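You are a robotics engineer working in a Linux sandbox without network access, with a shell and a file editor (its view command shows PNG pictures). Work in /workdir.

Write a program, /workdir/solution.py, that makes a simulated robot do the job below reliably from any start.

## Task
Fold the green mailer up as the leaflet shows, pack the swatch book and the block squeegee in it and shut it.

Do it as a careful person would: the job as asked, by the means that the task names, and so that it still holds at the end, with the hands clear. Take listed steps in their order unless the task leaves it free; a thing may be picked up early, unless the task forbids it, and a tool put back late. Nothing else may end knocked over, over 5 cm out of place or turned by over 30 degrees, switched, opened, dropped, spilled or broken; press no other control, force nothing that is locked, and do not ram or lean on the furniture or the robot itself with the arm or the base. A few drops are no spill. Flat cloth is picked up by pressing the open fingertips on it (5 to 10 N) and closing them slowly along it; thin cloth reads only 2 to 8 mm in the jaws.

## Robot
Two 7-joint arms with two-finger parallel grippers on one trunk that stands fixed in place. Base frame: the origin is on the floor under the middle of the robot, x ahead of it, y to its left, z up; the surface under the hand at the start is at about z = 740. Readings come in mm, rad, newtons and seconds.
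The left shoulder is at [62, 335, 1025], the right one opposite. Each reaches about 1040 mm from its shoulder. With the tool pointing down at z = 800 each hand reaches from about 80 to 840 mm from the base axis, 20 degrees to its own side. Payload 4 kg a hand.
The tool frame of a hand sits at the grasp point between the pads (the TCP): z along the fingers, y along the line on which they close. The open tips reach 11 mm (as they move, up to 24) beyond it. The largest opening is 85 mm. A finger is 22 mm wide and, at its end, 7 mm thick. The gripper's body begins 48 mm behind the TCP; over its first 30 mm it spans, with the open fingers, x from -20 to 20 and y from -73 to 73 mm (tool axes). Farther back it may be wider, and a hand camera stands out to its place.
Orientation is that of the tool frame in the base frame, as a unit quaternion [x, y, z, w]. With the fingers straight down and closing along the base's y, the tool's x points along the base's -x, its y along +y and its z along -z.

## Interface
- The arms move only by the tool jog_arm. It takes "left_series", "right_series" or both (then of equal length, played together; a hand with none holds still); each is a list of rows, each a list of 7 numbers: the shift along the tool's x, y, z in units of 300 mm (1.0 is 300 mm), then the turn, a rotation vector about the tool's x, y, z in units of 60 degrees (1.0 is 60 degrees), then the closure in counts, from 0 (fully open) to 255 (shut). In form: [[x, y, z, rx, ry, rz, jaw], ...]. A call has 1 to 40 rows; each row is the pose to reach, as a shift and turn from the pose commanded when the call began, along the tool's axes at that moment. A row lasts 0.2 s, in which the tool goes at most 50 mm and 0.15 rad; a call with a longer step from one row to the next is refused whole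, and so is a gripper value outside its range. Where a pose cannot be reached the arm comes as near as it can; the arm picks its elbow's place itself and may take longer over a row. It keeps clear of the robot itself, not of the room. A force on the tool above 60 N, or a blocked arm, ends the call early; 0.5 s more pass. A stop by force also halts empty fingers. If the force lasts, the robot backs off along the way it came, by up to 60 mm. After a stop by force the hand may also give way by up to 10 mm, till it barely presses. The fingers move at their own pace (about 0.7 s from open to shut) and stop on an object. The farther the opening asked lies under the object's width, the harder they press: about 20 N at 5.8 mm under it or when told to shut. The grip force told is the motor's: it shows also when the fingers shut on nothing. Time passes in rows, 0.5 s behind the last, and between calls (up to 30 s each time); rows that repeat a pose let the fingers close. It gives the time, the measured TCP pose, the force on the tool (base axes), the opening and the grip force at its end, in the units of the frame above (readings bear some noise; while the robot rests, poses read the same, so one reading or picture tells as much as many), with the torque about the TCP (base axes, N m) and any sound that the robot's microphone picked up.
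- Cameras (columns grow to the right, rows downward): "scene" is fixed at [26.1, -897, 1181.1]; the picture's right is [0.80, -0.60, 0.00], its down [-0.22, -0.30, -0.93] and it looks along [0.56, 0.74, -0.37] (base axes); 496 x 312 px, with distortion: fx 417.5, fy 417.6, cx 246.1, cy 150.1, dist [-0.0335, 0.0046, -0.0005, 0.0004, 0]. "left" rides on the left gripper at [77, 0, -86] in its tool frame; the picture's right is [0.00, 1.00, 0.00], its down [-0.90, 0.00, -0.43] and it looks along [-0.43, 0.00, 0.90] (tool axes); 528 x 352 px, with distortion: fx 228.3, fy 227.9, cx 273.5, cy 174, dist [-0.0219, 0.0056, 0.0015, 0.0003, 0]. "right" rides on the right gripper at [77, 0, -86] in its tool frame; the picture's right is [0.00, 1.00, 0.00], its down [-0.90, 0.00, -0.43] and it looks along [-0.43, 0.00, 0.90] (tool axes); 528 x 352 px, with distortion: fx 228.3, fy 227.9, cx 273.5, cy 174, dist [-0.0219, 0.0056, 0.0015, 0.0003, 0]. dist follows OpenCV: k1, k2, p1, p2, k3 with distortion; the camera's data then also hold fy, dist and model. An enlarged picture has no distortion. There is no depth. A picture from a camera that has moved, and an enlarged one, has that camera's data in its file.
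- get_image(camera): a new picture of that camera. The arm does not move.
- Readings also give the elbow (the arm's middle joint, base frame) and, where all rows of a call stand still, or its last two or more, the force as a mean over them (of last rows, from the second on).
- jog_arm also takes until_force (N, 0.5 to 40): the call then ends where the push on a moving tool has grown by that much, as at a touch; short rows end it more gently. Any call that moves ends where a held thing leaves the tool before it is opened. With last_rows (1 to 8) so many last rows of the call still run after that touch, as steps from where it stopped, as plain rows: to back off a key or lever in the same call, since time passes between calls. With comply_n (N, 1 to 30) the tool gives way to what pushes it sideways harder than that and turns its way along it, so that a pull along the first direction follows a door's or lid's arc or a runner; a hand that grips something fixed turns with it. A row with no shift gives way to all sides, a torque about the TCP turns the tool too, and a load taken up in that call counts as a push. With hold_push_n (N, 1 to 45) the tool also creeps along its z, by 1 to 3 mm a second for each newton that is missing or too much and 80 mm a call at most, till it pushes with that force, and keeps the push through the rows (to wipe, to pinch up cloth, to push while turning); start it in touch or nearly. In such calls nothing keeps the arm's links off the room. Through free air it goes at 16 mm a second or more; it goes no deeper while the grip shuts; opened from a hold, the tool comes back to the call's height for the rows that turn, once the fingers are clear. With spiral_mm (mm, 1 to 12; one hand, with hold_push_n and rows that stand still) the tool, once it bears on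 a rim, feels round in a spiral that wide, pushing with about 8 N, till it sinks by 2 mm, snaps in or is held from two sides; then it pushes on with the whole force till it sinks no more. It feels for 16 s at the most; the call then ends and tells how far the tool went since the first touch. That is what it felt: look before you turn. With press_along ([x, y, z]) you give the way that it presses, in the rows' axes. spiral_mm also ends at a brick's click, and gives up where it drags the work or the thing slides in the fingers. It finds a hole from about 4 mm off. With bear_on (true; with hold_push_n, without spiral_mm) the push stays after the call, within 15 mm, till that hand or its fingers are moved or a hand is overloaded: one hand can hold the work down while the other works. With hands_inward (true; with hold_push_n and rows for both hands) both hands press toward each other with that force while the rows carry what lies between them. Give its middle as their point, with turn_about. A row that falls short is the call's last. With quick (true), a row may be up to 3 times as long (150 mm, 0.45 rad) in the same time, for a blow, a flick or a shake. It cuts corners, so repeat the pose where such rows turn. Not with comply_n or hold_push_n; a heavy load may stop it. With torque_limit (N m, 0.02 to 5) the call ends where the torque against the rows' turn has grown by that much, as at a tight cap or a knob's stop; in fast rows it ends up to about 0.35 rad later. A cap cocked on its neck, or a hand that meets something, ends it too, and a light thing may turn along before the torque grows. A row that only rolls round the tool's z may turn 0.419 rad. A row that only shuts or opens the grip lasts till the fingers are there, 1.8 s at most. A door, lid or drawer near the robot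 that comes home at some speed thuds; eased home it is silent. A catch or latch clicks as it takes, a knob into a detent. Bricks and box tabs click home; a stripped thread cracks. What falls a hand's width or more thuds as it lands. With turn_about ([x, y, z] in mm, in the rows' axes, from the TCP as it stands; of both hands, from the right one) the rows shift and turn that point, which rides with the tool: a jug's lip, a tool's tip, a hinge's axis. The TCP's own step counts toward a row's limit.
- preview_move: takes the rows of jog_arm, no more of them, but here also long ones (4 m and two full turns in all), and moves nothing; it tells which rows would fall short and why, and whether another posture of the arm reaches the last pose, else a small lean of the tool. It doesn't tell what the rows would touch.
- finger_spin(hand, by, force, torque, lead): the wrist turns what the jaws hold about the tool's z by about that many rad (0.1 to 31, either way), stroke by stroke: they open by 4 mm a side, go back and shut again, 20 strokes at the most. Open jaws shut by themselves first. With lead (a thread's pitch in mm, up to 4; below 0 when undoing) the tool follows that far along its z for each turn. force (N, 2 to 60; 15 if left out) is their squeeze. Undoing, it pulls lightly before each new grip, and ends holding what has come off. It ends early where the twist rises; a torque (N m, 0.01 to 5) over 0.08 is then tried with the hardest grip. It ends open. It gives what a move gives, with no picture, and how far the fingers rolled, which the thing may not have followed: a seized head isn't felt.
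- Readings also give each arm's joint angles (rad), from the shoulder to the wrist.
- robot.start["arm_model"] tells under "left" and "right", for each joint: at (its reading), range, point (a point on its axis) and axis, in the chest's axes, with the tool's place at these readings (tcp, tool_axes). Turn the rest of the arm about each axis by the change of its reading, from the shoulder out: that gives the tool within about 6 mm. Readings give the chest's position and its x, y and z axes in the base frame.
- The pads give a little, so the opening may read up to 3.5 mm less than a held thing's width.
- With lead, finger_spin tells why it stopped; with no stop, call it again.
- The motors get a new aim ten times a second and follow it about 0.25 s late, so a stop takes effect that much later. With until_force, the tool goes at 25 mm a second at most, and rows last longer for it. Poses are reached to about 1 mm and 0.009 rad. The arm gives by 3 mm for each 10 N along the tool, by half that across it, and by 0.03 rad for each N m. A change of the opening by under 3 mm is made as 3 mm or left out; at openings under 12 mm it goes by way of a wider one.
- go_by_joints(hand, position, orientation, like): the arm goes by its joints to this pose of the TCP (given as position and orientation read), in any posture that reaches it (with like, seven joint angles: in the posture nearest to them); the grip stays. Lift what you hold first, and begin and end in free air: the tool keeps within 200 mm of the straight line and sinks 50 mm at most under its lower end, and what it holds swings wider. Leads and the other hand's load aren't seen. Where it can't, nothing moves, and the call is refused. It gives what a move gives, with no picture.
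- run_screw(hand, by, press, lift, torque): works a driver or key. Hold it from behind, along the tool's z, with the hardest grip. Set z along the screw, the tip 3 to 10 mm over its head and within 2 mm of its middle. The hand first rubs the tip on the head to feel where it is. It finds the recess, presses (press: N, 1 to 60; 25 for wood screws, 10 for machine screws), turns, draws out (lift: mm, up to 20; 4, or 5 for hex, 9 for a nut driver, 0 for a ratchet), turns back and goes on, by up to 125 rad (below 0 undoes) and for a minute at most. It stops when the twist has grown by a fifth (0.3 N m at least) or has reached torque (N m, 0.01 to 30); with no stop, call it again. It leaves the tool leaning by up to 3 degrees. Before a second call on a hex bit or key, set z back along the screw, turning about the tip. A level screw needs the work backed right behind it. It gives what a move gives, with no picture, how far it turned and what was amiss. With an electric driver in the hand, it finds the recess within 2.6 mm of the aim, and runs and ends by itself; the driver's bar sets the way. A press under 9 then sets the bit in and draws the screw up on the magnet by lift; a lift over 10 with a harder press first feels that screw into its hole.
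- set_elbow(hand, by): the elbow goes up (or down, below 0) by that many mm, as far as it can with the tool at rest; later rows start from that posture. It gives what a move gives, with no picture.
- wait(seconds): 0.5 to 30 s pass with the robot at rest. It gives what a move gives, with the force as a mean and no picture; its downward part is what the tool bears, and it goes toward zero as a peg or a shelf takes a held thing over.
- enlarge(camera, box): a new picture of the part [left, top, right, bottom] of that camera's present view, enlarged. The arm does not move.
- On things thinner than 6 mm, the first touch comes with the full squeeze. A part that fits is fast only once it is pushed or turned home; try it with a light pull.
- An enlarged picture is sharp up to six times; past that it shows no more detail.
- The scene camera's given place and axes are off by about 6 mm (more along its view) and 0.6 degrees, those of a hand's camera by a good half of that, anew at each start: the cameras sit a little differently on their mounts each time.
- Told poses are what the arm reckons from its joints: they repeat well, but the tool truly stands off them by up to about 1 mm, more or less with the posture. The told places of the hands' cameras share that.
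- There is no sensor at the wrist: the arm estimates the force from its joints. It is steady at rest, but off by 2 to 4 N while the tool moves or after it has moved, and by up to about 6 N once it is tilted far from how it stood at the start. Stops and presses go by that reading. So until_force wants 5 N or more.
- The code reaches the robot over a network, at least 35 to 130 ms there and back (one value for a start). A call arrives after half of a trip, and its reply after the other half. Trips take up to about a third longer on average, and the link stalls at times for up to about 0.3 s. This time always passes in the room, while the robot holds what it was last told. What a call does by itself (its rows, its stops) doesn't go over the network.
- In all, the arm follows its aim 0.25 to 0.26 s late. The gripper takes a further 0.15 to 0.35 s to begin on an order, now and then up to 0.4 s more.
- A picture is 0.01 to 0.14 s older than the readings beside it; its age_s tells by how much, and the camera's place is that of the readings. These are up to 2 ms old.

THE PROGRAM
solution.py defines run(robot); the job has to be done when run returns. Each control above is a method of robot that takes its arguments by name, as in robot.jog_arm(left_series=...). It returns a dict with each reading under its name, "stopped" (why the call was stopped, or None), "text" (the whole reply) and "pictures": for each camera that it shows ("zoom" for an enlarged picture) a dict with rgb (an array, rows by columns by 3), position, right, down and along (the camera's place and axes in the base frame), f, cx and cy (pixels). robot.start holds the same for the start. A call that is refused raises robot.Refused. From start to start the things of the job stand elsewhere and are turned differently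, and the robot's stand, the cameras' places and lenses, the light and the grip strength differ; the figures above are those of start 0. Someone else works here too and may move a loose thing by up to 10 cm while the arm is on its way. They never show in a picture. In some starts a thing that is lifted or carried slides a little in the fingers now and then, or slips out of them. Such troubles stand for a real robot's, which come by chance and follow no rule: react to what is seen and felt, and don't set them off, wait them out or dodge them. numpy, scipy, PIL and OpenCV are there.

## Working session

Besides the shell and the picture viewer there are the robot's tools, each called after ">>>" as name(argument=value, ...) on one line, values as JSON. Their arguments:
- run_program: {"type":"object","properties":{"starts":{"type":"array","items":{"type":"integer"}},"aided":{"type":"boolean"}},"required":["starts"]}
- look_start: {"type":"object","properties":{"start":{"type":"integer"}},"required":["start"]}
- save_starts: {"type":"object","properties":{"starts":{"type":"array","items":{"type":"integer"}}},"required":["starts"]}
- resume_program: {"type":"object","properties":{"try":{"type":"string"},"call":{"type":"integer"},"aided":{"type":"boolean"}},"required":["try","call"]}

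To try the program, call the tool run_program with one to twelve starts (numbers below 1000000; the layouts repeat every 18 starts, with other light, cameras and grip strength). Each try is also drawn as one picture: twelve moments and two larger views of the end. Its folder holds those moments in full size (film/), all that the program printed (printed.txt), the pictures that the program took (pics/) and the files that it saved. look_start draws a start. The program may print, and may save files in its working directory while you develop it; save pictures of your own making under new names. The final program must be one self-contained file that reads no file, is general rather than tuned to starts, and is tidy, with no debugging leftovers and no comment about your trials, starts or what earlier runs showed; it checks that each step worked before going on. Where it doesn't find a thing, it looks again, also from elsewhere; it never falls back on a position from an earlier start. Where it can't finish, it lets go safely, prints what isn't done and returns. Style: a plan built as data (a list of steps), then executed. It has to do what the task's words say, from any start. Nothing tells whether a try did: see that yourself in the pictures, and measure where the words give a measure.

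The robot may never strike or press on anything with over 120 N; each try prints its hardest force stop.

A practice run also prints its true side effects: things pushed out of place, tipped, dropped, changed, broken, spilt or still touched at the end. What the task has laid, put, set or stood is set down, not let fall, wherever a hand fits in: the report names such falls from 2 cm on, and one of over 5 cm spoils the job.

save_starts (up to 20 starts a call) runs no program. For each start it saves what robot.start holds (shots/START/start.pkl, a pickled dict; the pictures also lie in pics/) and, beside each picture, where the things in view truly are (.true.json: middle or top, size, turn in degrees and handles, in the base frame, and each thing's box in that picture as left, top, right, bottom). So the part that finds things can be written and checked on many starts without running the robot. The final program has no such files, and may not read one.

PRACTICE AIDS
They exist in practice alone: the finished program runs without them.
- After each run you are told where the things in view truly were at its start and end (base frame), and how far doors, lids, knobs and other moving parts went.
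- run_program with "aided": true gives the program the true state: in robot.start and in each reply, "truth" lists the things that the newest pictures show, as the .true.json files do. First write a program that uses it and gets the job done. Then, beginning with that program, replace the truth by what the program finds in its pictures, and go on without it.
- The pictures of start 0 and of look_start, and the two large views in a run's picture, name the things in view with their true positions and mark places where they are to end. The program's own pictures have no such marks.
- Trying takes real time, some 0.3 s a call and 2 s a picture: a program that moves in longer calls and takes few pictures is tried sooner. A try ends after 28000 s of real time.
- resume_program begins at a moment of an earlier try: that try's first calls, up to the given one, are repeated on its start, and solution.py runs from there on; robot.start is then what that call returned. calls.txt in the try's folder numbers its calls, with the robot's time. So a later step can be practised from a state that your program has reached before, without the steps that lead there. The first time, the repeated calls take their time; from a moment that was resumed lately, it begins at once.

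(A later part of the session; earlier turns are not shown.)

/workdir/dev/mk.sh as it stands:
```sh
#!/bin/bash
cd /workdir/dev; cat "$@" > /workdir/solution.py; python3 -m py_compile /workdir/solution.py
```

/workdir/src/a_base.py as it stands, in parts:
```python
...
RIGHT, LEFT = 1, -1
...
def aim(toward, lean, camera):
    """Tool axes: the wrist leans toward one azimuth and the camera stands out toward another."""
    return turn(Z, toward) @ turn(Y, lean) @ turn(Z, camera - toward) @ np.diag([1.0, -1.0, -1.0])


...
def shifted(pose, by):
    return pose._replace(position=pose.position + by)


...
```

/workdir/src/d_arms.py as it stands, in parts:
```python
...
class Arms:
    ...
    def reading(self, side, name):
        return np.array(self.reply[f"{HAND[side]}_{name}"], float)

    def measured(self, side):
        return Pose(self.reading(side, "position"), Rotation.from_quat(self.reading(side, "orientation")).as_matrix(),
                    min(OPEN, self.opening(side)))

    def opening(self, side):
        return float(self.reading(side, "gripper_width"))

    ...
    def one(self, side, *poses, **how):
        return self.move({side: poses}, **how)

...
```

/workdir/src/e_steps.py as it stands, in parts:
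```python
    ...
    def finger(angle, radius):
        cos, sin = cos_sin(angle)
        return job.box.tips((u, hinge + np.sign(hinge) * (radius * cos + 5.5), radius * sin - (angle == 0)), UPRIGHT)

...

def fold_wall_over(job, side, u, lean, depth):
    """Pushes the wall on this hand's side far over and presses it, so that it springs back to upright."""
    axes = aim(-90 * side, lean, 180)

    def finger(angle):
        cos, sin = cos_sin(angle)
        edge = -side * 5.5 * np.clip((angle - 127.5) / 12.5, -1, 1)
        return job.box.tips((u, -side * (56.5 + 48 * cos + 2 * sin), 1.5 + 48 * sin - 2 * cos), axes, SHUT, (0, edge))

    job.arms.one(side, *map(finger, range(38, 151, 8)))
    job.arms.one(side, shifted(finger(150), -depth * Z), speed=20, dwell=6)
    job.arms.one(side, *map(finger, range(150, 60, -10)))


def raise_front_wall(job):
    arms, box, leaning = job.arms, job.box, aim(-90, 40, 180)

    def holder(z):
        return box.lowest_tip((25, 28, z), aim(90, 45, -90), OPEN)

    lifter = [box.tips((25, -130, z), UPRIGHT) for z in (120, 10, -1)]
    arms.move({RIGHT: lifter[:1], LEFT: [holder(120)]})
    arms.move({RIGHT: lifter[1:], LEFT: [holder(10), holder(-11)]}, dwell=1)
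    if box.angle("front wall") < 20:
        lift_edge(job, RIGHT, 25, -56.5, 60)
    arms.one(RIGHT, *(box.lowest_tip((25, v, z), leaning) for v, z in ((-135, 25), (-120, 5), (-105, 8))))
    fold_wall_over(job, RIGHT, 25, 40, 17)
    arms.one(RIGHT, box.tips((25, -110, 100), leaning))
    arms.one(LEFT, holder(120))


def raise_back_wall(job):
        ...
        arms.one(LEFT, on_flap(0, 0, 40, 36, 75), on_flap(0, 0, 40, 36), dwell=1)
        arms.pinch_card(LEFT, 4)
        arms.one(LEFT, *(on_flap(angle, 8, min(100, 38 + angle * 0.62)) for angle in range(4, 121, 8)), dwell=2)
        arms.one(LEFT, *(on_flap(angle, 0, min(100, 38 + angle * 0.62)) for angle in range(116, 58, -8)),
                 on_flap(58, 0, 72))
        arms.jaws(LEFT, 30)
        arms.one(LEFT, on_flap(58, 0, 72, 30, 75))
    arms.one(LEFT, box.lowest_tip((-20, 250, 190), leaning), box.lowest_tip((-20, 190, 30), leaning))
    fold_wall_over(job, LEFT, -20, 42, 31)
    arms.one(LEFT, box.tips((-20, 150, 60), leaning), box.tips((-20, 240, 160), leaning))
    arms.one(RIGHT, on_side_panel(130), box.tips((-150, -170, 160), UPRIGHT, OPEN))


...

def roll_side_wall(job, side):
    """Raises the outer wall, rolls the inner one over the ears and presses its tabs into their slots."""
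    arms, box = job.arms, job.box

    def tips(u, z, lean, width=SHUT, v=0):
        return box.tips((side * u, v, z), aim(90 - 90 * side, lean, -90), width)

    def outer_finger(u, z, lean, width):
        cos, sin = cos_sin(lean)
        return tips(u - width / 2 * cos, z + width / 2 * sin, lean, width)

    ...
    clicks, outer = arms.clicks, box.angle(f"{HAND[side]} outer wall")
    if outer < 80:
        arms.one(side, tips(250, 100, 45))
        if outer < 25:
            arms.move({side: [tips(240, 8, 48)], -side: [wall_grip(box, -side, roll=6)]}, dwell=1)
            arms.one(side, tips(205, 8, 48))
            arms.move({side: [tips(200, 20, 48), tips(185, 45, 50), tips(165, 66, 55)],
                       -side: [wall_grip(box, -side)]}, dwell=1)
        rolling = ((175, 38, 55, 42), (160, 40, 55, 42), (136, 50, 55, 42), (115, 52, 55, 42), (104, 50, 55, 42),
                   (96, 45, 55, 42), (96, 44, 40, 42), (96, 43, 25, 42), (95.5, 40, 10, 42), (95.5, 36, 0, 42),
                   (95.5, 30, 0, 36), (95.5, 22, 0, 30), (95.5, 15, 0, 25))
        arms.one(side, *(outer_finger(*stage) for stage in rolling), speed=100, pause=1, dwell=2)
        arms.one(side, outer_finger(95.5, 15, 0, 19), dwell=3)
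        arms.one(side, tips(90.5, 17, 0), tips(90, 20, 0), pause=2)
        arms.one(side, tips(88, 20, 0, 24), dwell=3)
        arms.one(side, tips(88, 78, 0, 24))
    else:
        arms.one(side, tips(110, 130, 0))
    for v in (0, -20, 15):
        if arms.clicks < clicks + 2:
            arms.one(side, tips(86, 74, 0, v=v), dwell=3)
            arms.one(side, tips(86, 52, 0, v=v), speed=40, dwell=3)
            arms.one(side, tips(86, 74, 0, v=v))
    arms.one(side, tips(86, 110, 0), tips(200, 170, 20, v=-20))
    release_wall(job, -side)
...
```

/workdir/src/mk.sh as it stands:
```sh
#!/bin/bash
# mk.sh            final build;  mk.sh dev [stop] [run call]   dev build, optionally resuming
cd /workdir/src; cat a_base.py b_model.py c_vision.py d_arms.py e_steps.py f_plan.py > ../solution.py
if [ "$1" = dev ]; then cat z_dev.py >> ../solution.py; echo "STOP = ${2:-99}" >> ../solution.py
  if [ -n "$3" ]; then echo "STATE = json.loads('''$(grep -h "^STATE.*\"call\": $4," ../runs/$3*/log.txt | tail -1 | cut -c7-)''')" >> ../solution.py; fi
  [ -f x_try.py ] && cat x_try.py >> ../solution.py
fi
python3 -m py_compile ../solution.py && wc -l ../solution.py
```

>>> resume_program(try="037_start9", call=142, aided=true)

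```text
start 9: the program ran to its end; ended at 311 s after 21 calls; force stops 0; side effects: none; picture: runs/040_start9/film.png
truly, at the start (base frame, mm): green mailer middle [527.0, -115.0, 741.0], turned -109.0 degrees; swatch book middle [651.0, 229.0, 749.0], turned -71.0 degrees; green mailer inside top [531.0, -116.0, 743.0], turned -109.0 degrees; block squeegee middle [637.0, -317.0, 748.0], turned -63.0 degrees; green mailer left inner wall middle [589.0, 66.0, 741.0], turned to 0.0 degrees (shut 90.0, open 0.0); green mailer left wall top middle [578.0, 35.0, 741.0], turned to 0.0 degrees (shut 90.0, open 0.0); green mailer left front ear middle [483.0, 22.0, 741.0], turned to -0.0 degrees (shut 90.0, open 0.0); green mailer left outer wall middle [567.0, 3.0, 741.0], turned to -0.0 degrees (shut 90.0, open 0.0); green mailer right inner wall middle [466.0, -296.0, 741.0], turned to 0.0 degrees (shut 90.0, open 0.0); green mailer right wall top middle [477.0, -264.0, 741.0], turned to 0.0 degrees (shut 90.0, open 0.0); green mailer right outer wall middle [487.0, -232.0, 741.0], turned to -0.0 degrees (shut 90.0, open 0.0); green mailer right front ear middle [409.0, -196.0, 741.0], turned to -0.0 degrees (shut 90.0, open 0.0); green mailer left back ear middle [646.0, -34.0, 741.0], turned to 0.0 degrees (shut 90.0, open 0.0); green mailer right back ear middle [572.0, -251.0, 741.0], turned to 0.0 degrees (shut 90.0, open 0.0); green mailer front wall middle [445.0, -87.0, 741.0], turned to 0.0 degrees (shut 90.0, open 0.0); green mailer right lid wing middle [658.0, -269.0, 741.0], turned to 0.0 degrees (shut 90.0, open 0.0)
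truly, at the end (base frame, mm): green mailer middle [529.0, -47.0, 741.0], turned -5.0 degrees; swatch book middle [738.0, 300.0, 749.0], turned 180.0 degrees; green mailer inside top [529.0, -43.0, 743.0], turned -5.0 degrees; block squeegee middle [644.0, -421.0, 748.0], turned 0.0 degrees; green mailer tuck flap middle [536.0, 36.0, 937.0], turned to 3.4 degrees (shut 90.0, open 0.0); green mailer front wall middle [523.0, -108.0, 771.0], turned to 81.7 degrees (shut 90.0, open 0.0); green mailer lid middle [535.0, 26.0, 856.0], turned to -0.0 degrees (shut 90.0, open 0.0); green mailer right front ear middle [633.0, -130.0, 768.0], turned to -31.9 degrees (shut 90.0, open 0.0); green mailer left lid wing middle [431.0, 35.0, 857.0], turned to 0.8 degrees (shut 90.0, open 0.0); green mailer left front ear middle [412.0, -111.0, 768.0], turned to -31.9 degrees (shut 90.0, open 0.0); green mailer right lid wing middle [639.0, 17.0, 857.0], turned to 0.8 degrees (shut 90.0, open 0.0); green mailer back wall middle [534.0, 14.0, 772.0], turned to 81.7 degrees (shut 90.0, open 0.0); green mailer left back ear middle [421.0, 31.0, 769.0], turned to -18.7 degrees (shut 90.0, open 0.0); green mailer right outer wall middle [652.0, -58.0, 742.0], turned to 0.0 degrees (shut 90.0, open 0.0); green mailer right back ear middle [648.0, 12.0, 769.0], turned to -18.7 degrees (shut 90.0, open 0.0); green mailer left outer wall middle [405.0, -36.0, 742.0], turned to 0.0 degrees (shut 90.0, open 0.0)
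truly, parts that move: green mailer left inner wall turns from 90 (shut) to 0 (open) degrees: 0 at the start, 0 to 1.4 on the way, 0.1 at the end; green mailer left wall top turns from 90 (shut) to 0 (open) degrees: 0 at the start, -0.4 to 0.9 on the way, -0.1 at the end; green mailer left front ear turns from 90 (shut) to 0 (open) degrees: -0 at the start, -31.9 to -0 on the way, -31.9 at the end; green mailer left outer wall turns from 90 (shut) to 0 (open) degrees: -0 at the start, -2.4 to 0.3 on the way, 0 at the end; green mailer right inner wall turns from 90 (shut) to 0 (open) degrees: 0 at the start, 0 to 0 on the way, 0 at the end; green mailer right wall top turns from 90 (shut) to 0 (open) degrees: 0 at the start, 0 to 0 on the way, 0 at the end; green mailer right outer wall turns from 90 (shut) to 0 (open) degrees: -0 at the start, -0 to -0 on the way, 0 at the end; green mailer right front ear turns from 90 (shut) to 0 (open) degrees: -0 at the start, -31.9 to -0 on the way, -31.9 at the end
[163] 311s 4 raise_back_wall F45 [527.9 -46.   -5.2] e[-1.1  1.  -0.2] n270 m[0.013] bw=80/82 l=3/-0 f=4/3 rbe=-17/-19 lbe=-20/-19
raise the back wall: the back wall stands at 80 degrees
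Gave up: it failed 1 times. at raise the back wall
```

```bash
cd /workdir; for r in 039 040; do grep -E "fold_wall|raise_back" runs/${r}_start9/log.txt | sed 's/q\[[^]]*\]//g' | cut -c1-200 | tail -12; echo; done; grep -E "fold_wall" runs/037_start9/log.txt | sed 's/q\[[^]]*\]//g' | cut -c1-200
```

```text
10 raise_back_wall t=288.1 l [540.6 118.1 937.7] F[-0.4 -0.3  0.1] w3.0  | r [337.5 -29.  754.2] F[-0.8 -3.8 28.6] w85.5 
12 raise_back_wall t=290.9 l [541.3 132.2 980.1] F[ 0.1 -0.3 -1.3] w30.0  | r [337.5 -29.  754.2] F[-0.9 -3.7 28.6] w85.5 
13 raise_back_wall t=293.2 l [522.6 157.4 791.7] F[1.4 1.1 1.2] w0.0  | r [337.5 -29.  754.2] F[-0.8 -3.1 28.5] w85.5 
14 fold_wall_over t=297.2 l [509.6 -11.8 793.4] F[-2.9 10.6 10.4] w0.0  | r [337.8 -29.1 754.2] F[ 0.2 -2.4 27.8] w85.5 
17 fold_wall_over t=299.2 l [509.3 -15.  789.4] F[-2.7  5.1 15. ] w0.0  | r [337.8 -29.1 754.2] F[ 0.4 -2.4 27.6] w85.5 
19 fold_wall_over t=301.1 l [509.  -17.1 786.1] F[-2.9  4.5 22.2] w0.0  | r [337.8 -29.1 754.3] F[ 0.7 -2.4 27.2] w85.5 
21 fold_wall_over t=302.8 l [509.  -18.  784.2] F[-3.9  3.  26. ] w0.0  | r [337.8 -29.1 754.3] F[ 0.7 -2.3 27.3] w85.5 
23 fold_wall_over t=304.4 l [508.8 -20.1 779.8] F[-3.6  0.7 26.2] w0.0  | r [337.8 -29.1 754.3] F[ 0.6 -2.2 27.3] w85.5 
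25 fold_wall_over t=306.1 l [508.8 -21.3 776.2] F[-3.  -1.6 28.2] w0.0  | r [337.8 -29.  754.3] F[ 0.7 -2.1 27.2] w85.5 
27 fold_wall_over t=308.6 l [514.   51.  800.6] F[ 0.9 -0.6  1.1] w0.0  | r [337.9 -29.  754.2] F[ 0.1 -2.4 28.1] w85.5 
29 raise_back_wall t=310.6 l [527.5 212.1 917.9] F[-1.2  0.   0.7] w0.0  | r [337.9 -29.  754.2] F[ 0.2 -2.2 27.8] w85.5 
30 raise_back_wall t=313.0 l [527.7 211.7 917.4] F[-0.8  0.2  1.2] w0.0  | r [ 365.  -202.7  911.2] F[1.  2.2 0.3] w85.1 

5 raise_back_wall t=272.8 l [550.9 250.3 818.4] F[-0.6  0.2 -0.9] w0.0  | r [540.9 120.1 865.7] F[-1.1 -2.5  2.1] w85.1 
6 raise_back_wall t=276.7 l [550.6 250.4 818.7] F[-0.4 -0.3 -0.9] w0.0  | r [336.9 -29.3 754.3] F[-2.5 -5.3 27.4] w85.5 
7 raise_back_wall t=279.3 l [547.9 222.4 775. ] F[-0.5  1.3  1. ] w35.9  | r [336.9 -29.2 754.3] F[-2.4 -4.4 27.2] w85.5 
9 raise_back_wall t=285.5 l [523.5 -85.1 939.9] F[-1.6  0.  -1.2] w3.3  | r [337.4 -28.9 754.3] F[-1.7 -3.5 26.6] w85.5 
10 raise_back_wall t=288.0 l [540.3 117.8 937.9] F[-0.2  0.  -0.4] w3.3  | r [337.2 -29.  754.3] F[-1.8 -3.9 26.8] w85.5 
12 raise_back_wall t=290.9 l [541.5 131.9 979.5] F[-0.6  0.6 -0.1] w30.0  | r [337.2 -29.  754.3] F[-1.7 -3.4 26.5] w85.5 
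13 raise_back_wall t=293.1 l [523.1 158.1 790.9] F[1.1 0.9 1.2] w0.0  | r [337.2 -28.9 754.3] F[-1.5 -3.  26.1] w85.5 
14 fold_wall_over t=297.1 l [509.9 -11.5 793.4] F[-2.4  9.   8.4] w0.0  | r [337.5 -29.1 754.3] F[-1.  -3.5 26.6] w85.5 
15 fold_wall_over t=300.5 l [509.3 -18.1 782.4] F[-7.2  7.9 44.1] w0.0  | r [337.5 -29.1 754.3] F[-0.1 -3.4 25.7] w85.5 
16 fold_wall_over t=302.9 l [513.7  51.5 799.8] F[0.7 0.5 1.4] w0.0  | r [337.5 -29.  754.2] F[-1.1 -3.5 26.6] w85.5 
17 raise_back_wall t=304.8 l [528.1 212.1 917.8] F[-0.6  0.   0.6] w0.0  | r [337.5 -29.  754.2] F[-1.  -3.3 26.5] w85.5 
18 raise_back_wall t=307.2 l [528.3 211.7 917.3] F[-1.1  0.   1.2] w0.0  | r [ 365.1 -202.9  911.4] F[1.4 0.2 1.2] w85.1 

134 fold_wall_over t=245.7 l [554.9 -18.4 757.2] F[-3.5  4.4 24.2] w85.5  | r [549.6 -78.5 793.9] F[ -4.6 -13.1   6.5] w0.0 
135 fold_wall_over t=248.3 l [554.8 -18.3 757.3] F[-3.2  4.3 24. ] w85.5  | r [549.9 -75.2 788.8] F[-4.1 -7.6 13.3] w0.0 
136 fold_wall_over t=250.9 l [554.8 -18.3 757.3] F[-3.1  4.2 24. ] w85.5  | r [550.1 -71.1 781.4] F[-3.8 -1.7 10.9] w0.0 
137 fold_wall_over t=253.3 l [554.9 -18.4 757.3] F[-3.4  4.3 24.4] w85.5  | r [ 542.9 -140.8  801.4] F[-1.   0.7  0.4] w0.0 
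156 fold_wall_over t=297.9 l [511.8 -11.1 793.1] F[-0.6  8.7 10.3] w0.0  | r [337.9 -28.4 753.9] F[-0.9 -2.6 25. ] w85.8 
157 fold_wall_over t=300.5 l [511.3 -14.5 788.5] F[-1.3  4.9 15.2] w0.0  | r [337.9 -28.4 753.9] F[-0.9 -2.4 24.9] w85.8 
158 fold_wall_over t=303.1 l [511.2 -16.6 785.4] F[-2.6  2.3 20.5] w0.0  | r [337.9 -28.4 753.9] F[-0.7 -2.4 24.8] w85.8 
159 fold_wall_over t=305.5 l [515.2  52.5 799.6] F[ 0.7 -0.4  1.5] w0.0  | r [338.  -28.4 753.9] F[-1.1 -2.5 25.2] w85.8 
```

View /workdir/runs/040_start9/film.png

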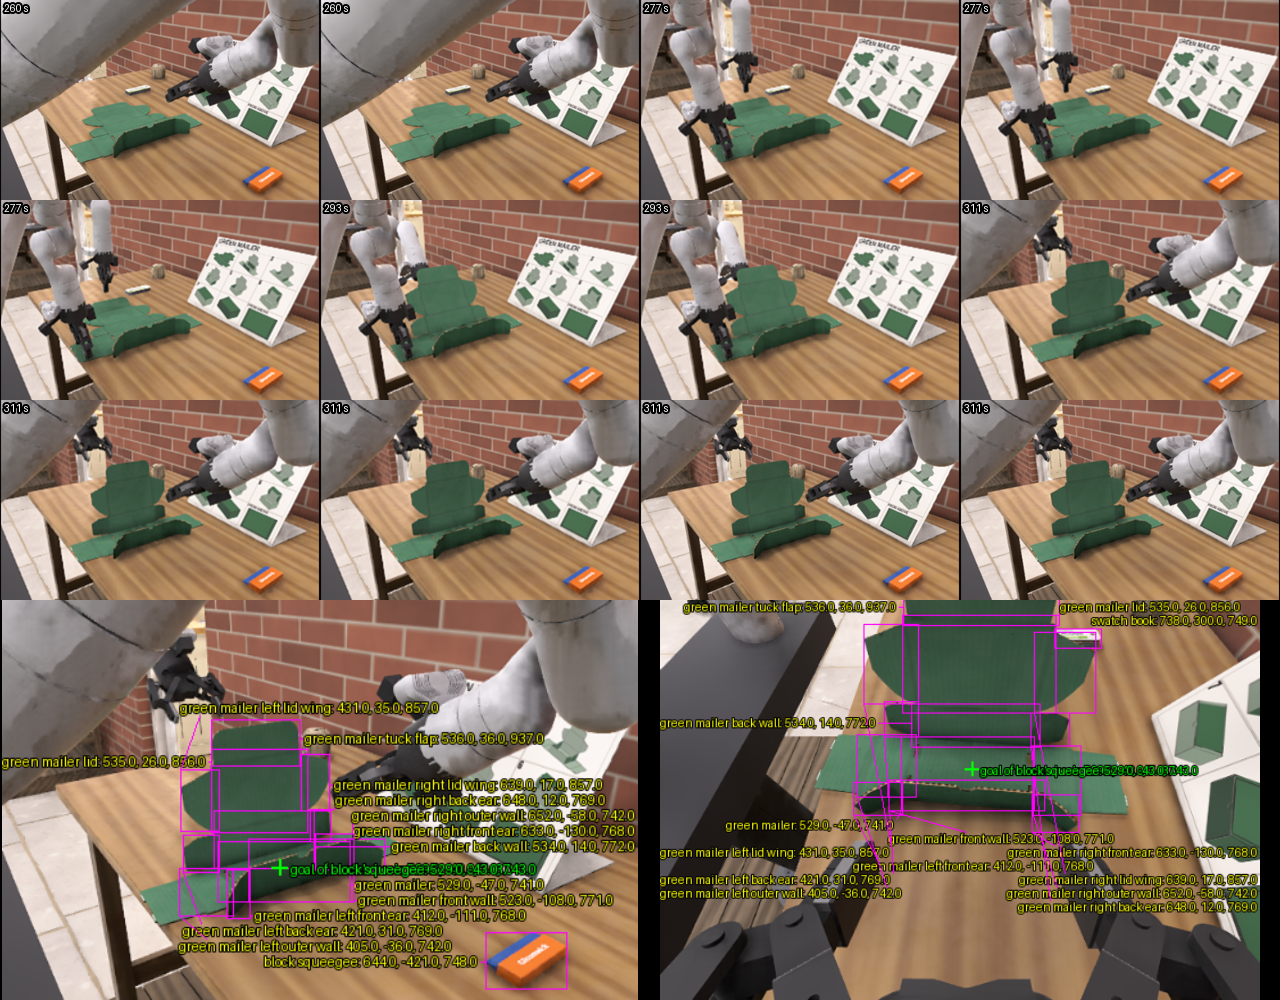

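```bash
cd /workdir/src; python3 - <<'EOF'
s=open('e_steps.py').read()
s=s.replace('''def fold_wall_over(job, side, u, lean, depth):
    """Pushes the wall on this hand's side far over and presses it, so that it springs back to upright."""
    axes = aim(-90 * side, lean, 180)
''','''def fold_wall_over(job, side, u, lean, sink):
    """Pushes the wall on this hand's side far over and presses it till it sinks, so that it springs back upright."""
    arms, axes = job.arms, aim(-90 * side, lean, 180)
''')
s=s.replace('''    job.arms.one(side, *map(finger, range(38, 151, 8)))
    job.arms.one(side, shifted(finger(150), -depth * Z), speed=20, dwell=6)
    job.arms.one(side, *map(finger, range(150, 60, -10)))
''','''    arms.one(side, *map(finger, range(38, 151, 8)))
    depth, over = 8, finger(150)
    for _ in range(10):
        arms.one(side, shifted(over, -depth * Z), speed=30, dwell=5)
        missing = sink - (over.position - arms.measured(side).position)[2]
        if missing < 0.7:
            break
        if arms.reading(side, "wrist_force")[2] > 32:
            arms.one(side, over, speed=40)
        else:
            depth += np.clip(2 * missing, 2, 6)
    arms.one(side, over, *map(finger, range(144, 70, -6)), speed=40)
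''')
s=s.replace("fold_wall_over(job, RIGHT, 25, 40, 17)","fold_wall_over(job, RIGHT, 25, 40, 8)").replace("fold_wall_over(job, LEFT, -20, 42, 31)","fold_wall_over(job, LEFT, -20, 42, 13)")
open('e_steps.py','w').write(s)
EOF
./mk.sh dev 9 037 142
```

```text
1272 ../solution.py
```

>>> resume_program(try="037_start9", call=142, aided=true)

```text
start 9: the program ran to its end; ended at 483 s after 148 calls; force stops 0; side effects: none; picture: runs/041_start9/film.png
truly, at the start (base frame, mm): green mailer middle [527.0, -115.0, 741.0], turned -109.0 degrees; swatch book middle [651.0, 229.0, 749.0], turned -71.0 degrees; green mailer inside top [531.0, -116.0, 743.0], turned -109.0 degrees; block squeegee middle [637.0, -317.0, 748.0], turned -63.0 degrees; green mailer left inner wall middle [589.0, 66.0, 741.0], turned to 0.0 degrees (shut 90.0, open 0.0); green mailer left wall top middle [578.0, 35.0, 741.0], turned to 0.0 degrees (shut 90.0, open 0.0); green mailer left front ear middle [483.0, 22.0, 741.0], turned to -0.0 degrees (shut 90.0, open 0.0); green mailer left outer wall middle [567.0, 3.0, 741.0], turned to -0.0 degrees (shut 90.0, open 0.0); green mailer right inner wall middle [466.0, -296.0, 741.0], turned to 0.0 degrees (shut 90.0, open 0.0); green mailer right wall top middle [477.0, -264.0, 741.0], turned to 0.0 degrees (shut 90.0, open 0.0); green mailer right outer wall middle [487.0, -232.0, 741.0], turned to -0.0 degrees (shut 90.0, open 0.0); green mailer right front ear middle [409.0, -196.0, 741.0], turned to -0.0 degrees (shut 90.0, open 0.0); green mailer left back ear middle [646.0, -34.0, 741.0], turned to 0.0 degrees (shut 90.0, open 0.0); green mailer right back ear middle [572.0, -251.0, 741.0], turned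 to 0.0 degrees (shut 90.0, open 0.0); green mailer front wall middle [445.0, -87.0, 741.0], turned to 0.0 degrees (shut 90.0, open 0.0); green mailer right lid wing middle [658.0, -269.0, 741.0], turned to 0.0 degrees (shut 90.0, open 0.0)
truly, at the end (base frame, mm): green mailer middle [469.0, -3.0, 741.0], turned -91.0 degrees; swatch book middle [738.0, 300.0, 749.0], turned 180.0 degrees; green mailer inside top [473.0, -3.0, 743.0], turned -91.0 degrees; block squeegee middle [644.0, -421.0, 748.0], turned 0.0 degrees; green mailer right lid wing middle [528.0, -108.0, 858.0], turned to 0.1 degrees (shut 90.0, open 0.0); green mailer left lid wing middle [530.0, 101.0, 858.0], turned to 0.1 degrees (shut 90.0, open 0.0); green mailer right wall top middle [468.0, -93.0, 802.0], turned to 93.2 degrees (shut 90.0, open 0.0); green mailer left wall top middle [471.0, 87.0, 802.0], turned to 93.0 degrees (shut 90.0, open 0.0); green mailer right outer wall middle [468.0, -96.0, 772.0], turned to 89.5 degrees (shut 90.0, open 0.0); green mailer left outer wall middle [471.0, 91.0, 772.0], turned to 89.5 degrees (shut 90.0, open 0.0); green mailer right back ear middle [500.0, -93.0, 771.0], turned to 89.5 degrees (shut 90.0, open 0.0); green mailer right inner wall middle [468.0, -89.0, 772.0], turned to 86.1 degrees (shut 90.0, open 0.0); green mailer right front ear middle [436.0, -93.0, 771.0], turned to 89.5 degrees (shut 90.0, open 0.0); green mailer left inner wall middle [470.0, 83.0, 772.0], turned to 86.3 degrees (shut 90.0, open 0.0); green mailer left back ear middle [502.0, 87.0, 771.0], turned to 89.5 degrees (shut 90.0, open 0.0); green mailer left front ear middle [439.0, 88.0, 771.0], turned to 89.5 degrees (shut 90.0, open 0.0)
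truly, parts that move: green mailer left inner wall turns from 90 (shut) to 0 (open) degrees: 0 at the start, 0 to 109.1 on the way, 86.3 at the end; green mailer left wall top turns from 90 (shut) to 0 (open) degrees: 0 at the start, -0.4 to 99.7 on the way, 93 at the end; green mailer left front ear turns from 90 (shut) to 0 (open) degrees: -0 at the start, -31.9 to 170.1 on the way, 89.5 at the end; green mailer left outer wall turns from 90 (shut) to 0 (open) degrees: -0 at the start, -2.6 to 90.4 on the way, 89.5 at the end; green mailer right inner wall turns from 90 (shut) to 0 (open) degrees: 0 at the start, 0 to 108.9 on the way, 86.1 at the end; green mailer right wall top turns from 90 (shut) to 0 (open) degrees: 0 at the start, 0 to 98.6 on the way, 93.2 at the end; green mailer right outer wall turns from 90 (shut) to 0 (open) degrees: -0 at the start, -0 to 90.4 on the way, 89.5 at the end; green mailer right front ear turns from 90 (shut) to 0 (open) degrees: -0 at the start, -31.9 to 165.2 on the way, 89.5 at the end
) F[-2.3 -2.   7.8] e[ 0.7 -0.   2.9] w24.8 bw=87 fw=89 rbe=90 riw=62 row=90 rwt=98 [470.0, -3.0] -91.0 
237 (95.5, 15, 0, 19) F[-2.7 -3.2  7.8] e[-0.9 -0.   2.9] w23.3 bw=87 fw=89 rbe=89 riw=69 row=89 rwt=93 [470.0, -3.0] -91.0 
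239 shut F[-0.3 -0.6  3.1] e[ 0.6 -0.2  0.5] w9.2 bw=87 fw=89 rbe=90 riw=109 row=90 rwt=71 [470.0, -3.0] -91.0 
241 14 F[-0.8 -0.3  1.3] e[ 0.6 -0.2  0.2] w14.4 bw=87 fw=89 rbe=90 riw=100 row=90 rwt=79 [470.0, -3.0] -91.0 
243 24 F[ 0.5  0.  -1. ] e[ 0.4  0.2 -0.6] w24.4 bw=87 fw=89 rbe=90 riw=100 row=90 rwt=79 [470.0, -3.0] -91.0 
245 up F[-3.3 -0.7  0. ] e[ 0.5  0.  -0.1] w24.4 bw=87 fw=89 rbe=90 riw=100 row=90 rwt=80 [470.0, -3.0] -91.0 
    105 roll_side_wall  heard: click, click
248 press F[ 1.9 -5.1 23.2] e[-0.9 -0.1 10.2] w0.0 bw=88 fw=89 rbe=90 riw=86 row=90 rwt=94 [470.0, -3.0] -91.0 
[254] 439s 8 roll_side_wall F24 [470.   -2.1 -90.9] e[-0.   0.9  0.1] n279 m[0.019] row=91/90 rwt=90/93 riw=90/86
257 taken F[ 0.2 -0.1  1.6] e[ 0.9  0.4 -0.7] w85.1 bw=88 fw=89 lbe=90 lwt=1 [470.0, -3.0] -91.0 
263 (96, 45, 62, 40) F[-2.5  0.2  5.9] e[ 0.4 -0.3  1.5] w39.6 bw=88 fw=89 lbe=90 liw=12 low=90 lwt=26 [470.0, -5.0] -91.0 
265 (96, 25, 62, 40) F[0.2 0.3 4.9] e[ 1.3 -0.7  2.2] w39.6 bw=88 fw=89 lbe=90 liw=8 low=87 lwt=87 [470.0, -4.0] -91.0 
267 (96, 20, 62, 40) F[0.3 1.2 8. ] e[ 1.1 -0.6  3.9] w40.0 bw=88 fw=89 lbe=90 liw=9 low=87 lwt=96 [470.0, -4.0] -91.0 
269 (95.5, 36, 0, 42) F[-1.6 -0.4  2.6] e[ 0.8 -0.3  1.6] w43.3 bw=88 fw=89 lbe=90 liw=25 low=90 lwt=100 [470.0, -3.0] -91.0 
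271 (95.5, 15, 0, 25) F[ 1.5 -1.5  6.1] e[ 1.6 -0.8  2.6] w25.5 bw=88 fw=89 lbe=90 liw=60 low=90 lwt=99 [470.0, -3.0] -91.0 
273 (95.5, 15, 0, 19) F[ 1.2 -1.7  5.6] e[ 2.2 -0.7  2.8] w23.3 bw=88 fw=89 lbe=89 liw=68 low=89 lwt=94 [470.0, -2.0] -91.0 
275 shut F[ 1.7 -0.9  1.9] e[ 0.3 -0.9  0.2] w9.6 bw=88 fw=89 lbe=90 liw=109 low=90 lwt=71 [470.0, -3.0] -91.0 
277 14 F[ 0.4  0.1 -0.2] e[ 0.  -1.1 -0.5] w14.4 bw=88 fw=89 lbe=90 liw=100 low=90 lwt=79 [470.0, -4.0] -91.0 
279 24 F[-0.2 -0.3 -0.1] e[ 0.5 -1.3 -0.1] w24.4 bw=88 fw=89 lbe=90 liw=100 low=90 lwt=80 [470.0, -4.0] -91.0 
281 up F[-0.6  0.9 -0.6] e[ 0.6 -0.9 -0.2] w24.4 bw=88 fw=89 lbe=90 liw=100 low=90 lwt=80 [470.0, -4.0] -91.0 
    141 roll_side_wall  heard: click, click
284 press F[-3.  -3.8 21.9] e[ 1.6 -0.5 10.3] w0.0 bw=88 fw=89 lbe=90 liw=86 low=90 lwt=94 [470.0, -3.0] -91.0 
[290] 483s 9 roll_side_wall F22 [469.4  -2.  -90.6] e[0.4 1.  0.4] n281 m[0.021] low=90/90 lwt=90/93 liw=90/86
DONE
```

```bash
cd /workdir; grep -E "fold_wall" runs/041_start9/log.txt | sed 's/q\[[^]]*\]//g' | cut -c1-90
```

```text
14 fold_wall_over t=297.1 l [510.3 -11.6 793.4] F[-2.   9.9  9.2] w0.0  | r [337.5 -29.1 7
15 fold_wall_over t=299.1 l [509.9 -14.7 789.1] F[-2.1  4.9 16.1] w0.0  | r [337.5 -29.1 7
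16 fold_wall_over t=300.9 l [509.6 -16.6 786.3] F[-2.7  2.3 20.1] w0.0  | r [337.5 -29.1 7
17 fold_wall_over t=302.6 l [509.4 -18.  783.8] F[-3.6  2.2 26.4] w0.0  | r [337.5 -29.1 7
18 fold_wall_over t=304.4 l [509.6 -20.2 778.4] F[-2.9 -2.  26.9] w0.0  | r [337.5 -29.1 7
19 fold_wall_over t=306.2 l [509.3 -20.9 775.9] F[-2.5 -1.8 30.1] w0.0  | r [337.5 -29.1 7
20 fold_wall_over t=310.2 l [513.6  49.9 799.7] F[-1.   0.4  0.4] w0.0  | r [337.6 -29.  7
```

```bash
cd /workdir/src; head -16 ../runs/041_start9/printed.txt | cut -c1-200
python3 - <<'EOF'
s=open('e_steps.py').read()
a=s.index("        rolling = ((175"); b=s.index("        arms.one(side, *(outer_finger(*stage)")
s=s[:a]+s[b:]
s=s.replace("for stage in rolling)","for stage in ROLLING)")
s=s.replace('''def roll_side_wall(job, side):''','''# The outer finger's u and z, the hand's lean and its opening.  The dip at a lean of 62 creases the wall's top
# before its inner part, so that the tabs come down low enough to find their slots.
ROLLING = ((175, 38, 55, 42), (160, 40, 55, 42), (136, 50, 55, 42), (115, 52, 58, 42), (104, 50, 60, 42),
           (96, 45, 62, 40), (96, 25, 62, 40), (96, 20, 62, 40), (96, 20, 62, 40), (96, 26, 55, 42), (96, 34, 40, 42),
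           (96, 38, 25, 42), (95.5, 38, 10, 42), (95.5, 36, 0, 42), (95.5, 30, 0, 36), (95.5, 22, 0, 30),
           (95.5, 15, 0, 25))


def roll_side_wall(job, side):''')
s=s.replace('''        arms.one(side, tips(88, 20, 0, 24), dwell=3)
        arms.one(side, tips(88, 78, 0, 24))
''','''        arms.one(side, tips(90, 20, 0, 14), tips(88, 20, 0, 24), tips(88, 78, 0, 24), pause=3)
''')
open('e_steps.py','w').write(s)
EOF
rm x_try.py; ./mk.sh dev 16 041 290
```

```text
[167] 318s 4 raise_back_wall F30 [528.2 -46.4  -5.3] e[-0.8  0.6 -0.3] n275 m[0.013] fw=93/79 bw=93/94 l=1/-1 f=-10/3 rbe=-39/-37 lbe=-40/-37
[175] 334s 5 turn_to_front F5 [474.9  -1.3 -89.9] e[-0.1  0.7  0.1] n265 m[0.026]
[196] 365s 6 fold_ears F6 [474.6  -1.6 -90.1] e[-0.4  1.4 -0.1] n274 m[0.025] lfe=89/90 lbe=89/90
[217] 396s 7 fold_ears F6 [471.9  -2.1 -90.5] e[-0.1  0.9 -0.5] n285 m[0.016] rfe=89/88 rbe=90/90
221 taken F[ 2.8 -0.7  0.3] e[0.3 0.4 0.1] w85.1 bw=87 fw=89 rbe=90 [470.0, -3.0] -91.0 
227 (96, 45, 62, 40) F[ 6.2 -3.   4.4] e[0.3 0.1 1.6] w39.6 bw=87 fw=89 rbe=90 riw=12 row=90 rwt=29 [470.0, -1.0] -91.0 
229 (96, 25, 62, 40) F[ 4.5 -3.2  6.1] e[-0.7  0.1  2. ] w39.6 bw=87 fw=89 rbe=90 riw=9 row=87 rwt=89 [470.0, -2.0] -91.0 
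231 (96, 20, 62, 40) F[ 2.3 -3.5  9. ] e[-0.5 -0.   4.1] w40.3 bw=87 fw=89 rbe=90 riw=10 row=87 rwt=96 [470.0, -2.0] -91.0 
233 (95.5, 36, 0, 42) F[1.1 0.7 5.5] e[0.1 0.7 2. ] w43.3 bw=87 fw=89 rbe=90 riw=26 row=90 rwt=99 [470.0, -3.0] -91.0 
235 (95.5, 15, 0, 25) F[-2.3 -2.   7.8] e[ 0.7 -0.   2.9] w24.8 bw=87 fw=89 rbe=90 riw=62 row=90 rwt=98 [470.0, -3.0] -91.0 
237 (95.5, 15, 0, 19) F[-2.7 -3.2  7.8] e[-0.9 -0.   2.9] w23.3 bw=87 fw=89 rbe=89 riw=69 row=89 rwt=93 [470.0, -3.0] -91.0 
239 shut F[-0.3 -0.6  3.1] e[ 0.6 -0.2  0.5] w9.2 bw=87 fw=89 rbe=90 riw=109 row=90 rwt=71 [470.0, -3.0] -91.0 
241 14 F[-0.8 -0.3  1.3] e[ 0.6 -0.2  0.2] w14.4 bw=87 fw=89 rbe=90 riw=100 row=90 rwt=79 [470.0, -3.0] -91.0 
243 24 F[ 0.5  0.  -1. ] e[ 0.4  0.2 -0.6] w24.4 bw=87 fw=89 rbe=90 riw=100 row=90 rwt=79 [470.0, -3.0] -91.0 
245 up F[-3.3 -0.7  0. ] e[ 0.5  0.  -0.1] w24.4 bw=87 fw=89 rbe=90 riw=100 row=90 rwt=80 [470.0, -3.0] -91.0 
    105 roll_side_wall  heard: click, click
1243 ../solution.py
```

>>> resume_program(try="041_start9", call=290, aided=true)

```text
start 9: the program ran to its end; ended at 743 s after 135 calls; force stops 0; side effects: none; picture: runs/042_start9/film.png
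truly, at the start (base frame, mm): green mailer middle [527.0, -115.0, 741.0], turned -109.0 degrees; swatch book middle [651.0, 229.0, 749.0], turned -71.0 degrees; green mailer inside top [531.0, -116.0, 743.0], turned -109.0 degrees; block squeegee middle [637.0, -317.0, 748.0], turned -63.0 degrees; green mailer left inner wall middle [589.0, 66.0, 741.0], turned to 0.0 degrees (shut 90.0, open 0.0); green mailer left wall top middle [578.0, 35.0, 741.0], turned to 0.0 degrees (shut 90.0, open 0.0); green mailer left front ear middle [483.0, 22.0, 741.0], turned to -0.0 degrees (shut 90.0, open 0.0); green mailer left outer wall middle [567.0, 3.0, 741.0], turned to -0.0 degrees (shut 90.0, open 0.0); green mailer right inner wall middle [466.0, -296.0, 741.0], turned to 0.0 degrees (shut 90.0, open 0.0); green mailer right wall top middle [477.0, -264.0, 741.0], turned to 0.0 degrees (shut 90.0, open 0.0); green mailer right outer wall middle [487.0, -232.0, 741.0], turned to -0.0 degrees (shut 90.0, open 0.0); green mailer right front ear middle [409.0, -196.0, 741.0], turned to -0.0 degrees (shut 90.0, open 0.0); green mailer left back ear middle [646.0, -34.0, 741.0], turned to 0.0 degrees (shut 90.0, open 0.0); green mailer right back ear middle [572.0, -251.0, 741.0], turned to 0.0 degrees (shut 90.0, open 0.0); green mailer front wall middle [445.0, -87.0, 741.0], turned to 0.0 degrees (shut 90.0, open 0.0); green mailer right lid wing middle [658.0, -269.0, 741.0], turned to 0.0 degrees (shut 90.0, open 0.0)
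truly, at the end (base frame, mm): green mailer middle [526.0, 28.0, 742.0], turned -85.0 degrees; swatch book middle [522.0, 30.0, 752.0], turned -85.0 degrees; green mailer inside top [530.0, 29.0, 743.0], turned -85.0 degrees; block squeegee middle [520.0, 30.0, 769.0], turned -84.0 degrees; green mailer left lid wing middle [539.0, 131.0, 848.0], turned to -29.2 degrees (shut 90.0, open 0.0); green mailer left wall top middle [519.0, 118.0, 802.0], turned to 94.9 degrees (shut 90.0, open 0.0); green mailer right lid wing middle [557.0, -69.0, 850.0], turned to -37.9 degrees (shut 90.0, open 0.0); green mailer left outer wall middle [518.0, 122.0, 772.0], turned to 89.6 degrees (shut 90.0, open 0.0); green mailer left inner wall middle [519.0, 115.0, 772.0], turned to 84.4 degrees (shut 90.0, open 0.0); green mailer tuck flap middle [493.0, 26.0, 902.0], turned to -33.4 degrees (shut 90.0, open 0.0); green mailer right wall top middle [533.0, -61.0, 802.0], turned to 92.3 degrees (shut 90.0, open 0.0); green mailer lid middle [540.0, 30.0, 839.0], turned to 47.4 degrees (shut 90.0, open 0.0); green mailer right front ear middle [502.0, -64.0, 771.0], turned to 89.5 degrees (shut 90.0, open 0.0); green mailer right outer wall middle [534.0, -65.0, 772.0], turned to 89.6 degrees (shut 90.0, open 0.0); green mailer right inner wall middle [533.0, -58.0, 772.0], turned to 87.0 degrees (shut 90.0, open 0.0); green mailer front wall middle [469.0, 24.0, 772.0], turned to 89.3 degrees (shut 90.0, open 0.0)
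truly, parts that move: green mailer left inner wall turns from 90 (shut) to 0 (open) degrees: 0 at the start, 0 to 109.1 on the way, 84.4 at the end; green mailer left wall top turns from 90 (shut) to 0 (open) degrees: 0 at the start, -0.4 to 99.7 on the way, 94.9 at the end; green mailer left front ear turns from 90 (shut) to 0 (open) degrees: -0 at the start, -31.9 to 170.1 on the way, 89.5 at the end; green mailer left outer wall turns from 90 (shut) to 0 (open) degrees: -0 at the start, -2.6 to 90.4 on the way, 89.6 at the end; green mailer right inner wall turns from 90 (shut) to 0 (open) degrees: 0 at the start, 0 to 108.9 on the way, 87 at the end; green mailer right wall top turns from 90 (shut) to 0 (open) degrees: 0 at the start, 0 to 98.6 on the way, 92.3 at the end; green mailer right outer wall turns from 90 (shut) to 0 (open) degrees: -0 at the start, -0 to 90.4 on the way, 89.6 at the end; green mailer right front ear turns from 90 (shut) to 0 (open) degrees: -0 at the start, -31.9 to 165.2 on the way, 89.5 at the end
[303] 507s 10 open_lid F4 [469.3  -1.5 -90.5] e[ 0.3  0.5 -0.5] n277 m[0.031] bw=88/89 l=-35/-36
[319] 537s 11 pack F4 [470.1  -1.2 -90.8] e[0.1 0.8 0.2] n277 m[0.031]
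[335] 567s 12 pack F3 [471.2  -1.1 -90.7] e[1.2 0.9 0.3] n349 m[0.043]
[347] 601s 13 fold_flap F6 [474.3   1.3 -90.7] e[1.3 1.3 0.3] n306 m[0.053] l=-16/-17 f=66/67
[361] 623s 14 fold_wing F7 [476.5   1.6 -90.4] e[0.5 0.6 0.6] n257 m[0.046] rw=95/6
[375] 644s 15 fold_wing F22 [477.1   1.8 -89.9] e[1.1 0.8 0.1] n282 m[0.047] fw=102/89 rw=96/6 lw=89/7
    90 shut_lid stopped in row 24 (left hand): the held thing left the tool; the commanded 
    92 shut_lid stopped in row 3 (left hand): the held thing left the tool; the commanded p
[390] 679s 16 shut_lid F22 [481.4  12.4 -84.5] e[ 0.4  0.4 -0.5] n255 m[0.104, 0.028] l=46/49 f=56/52
shut the lid: the lid stands at 46 degrees
    106 shut_lid stopped in row 4 (left hand): the held thing left the tool; the commanded p
[404] 708s 16 shut_lid F21 [538.8  23.5 -84.4] e[0.8 0.5 0.6] n309 m[1.005, 0.04] l=49/54 f=31/23 low=102/90
shut the lid: the lid stands at 49 degrees
    118 shut_lid stopped in row 6 (left hand): the held thing left the tool; the commanded p
    121 shut_lid stopped in row 4 (left hand): the held thing left the tool; the commanded p
[425] 742s 16 shut_lid F43 [527.4  29.2 -85.5] e[ 1.4  1.2 -0.5] n883 m[0.128, 0.118, 0.068] l=41/47 f=-30/-33 row=102/90
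shut the lid: the lid stands at 41 degrees
Gave up: it failed 3 times. at shut the lid
```

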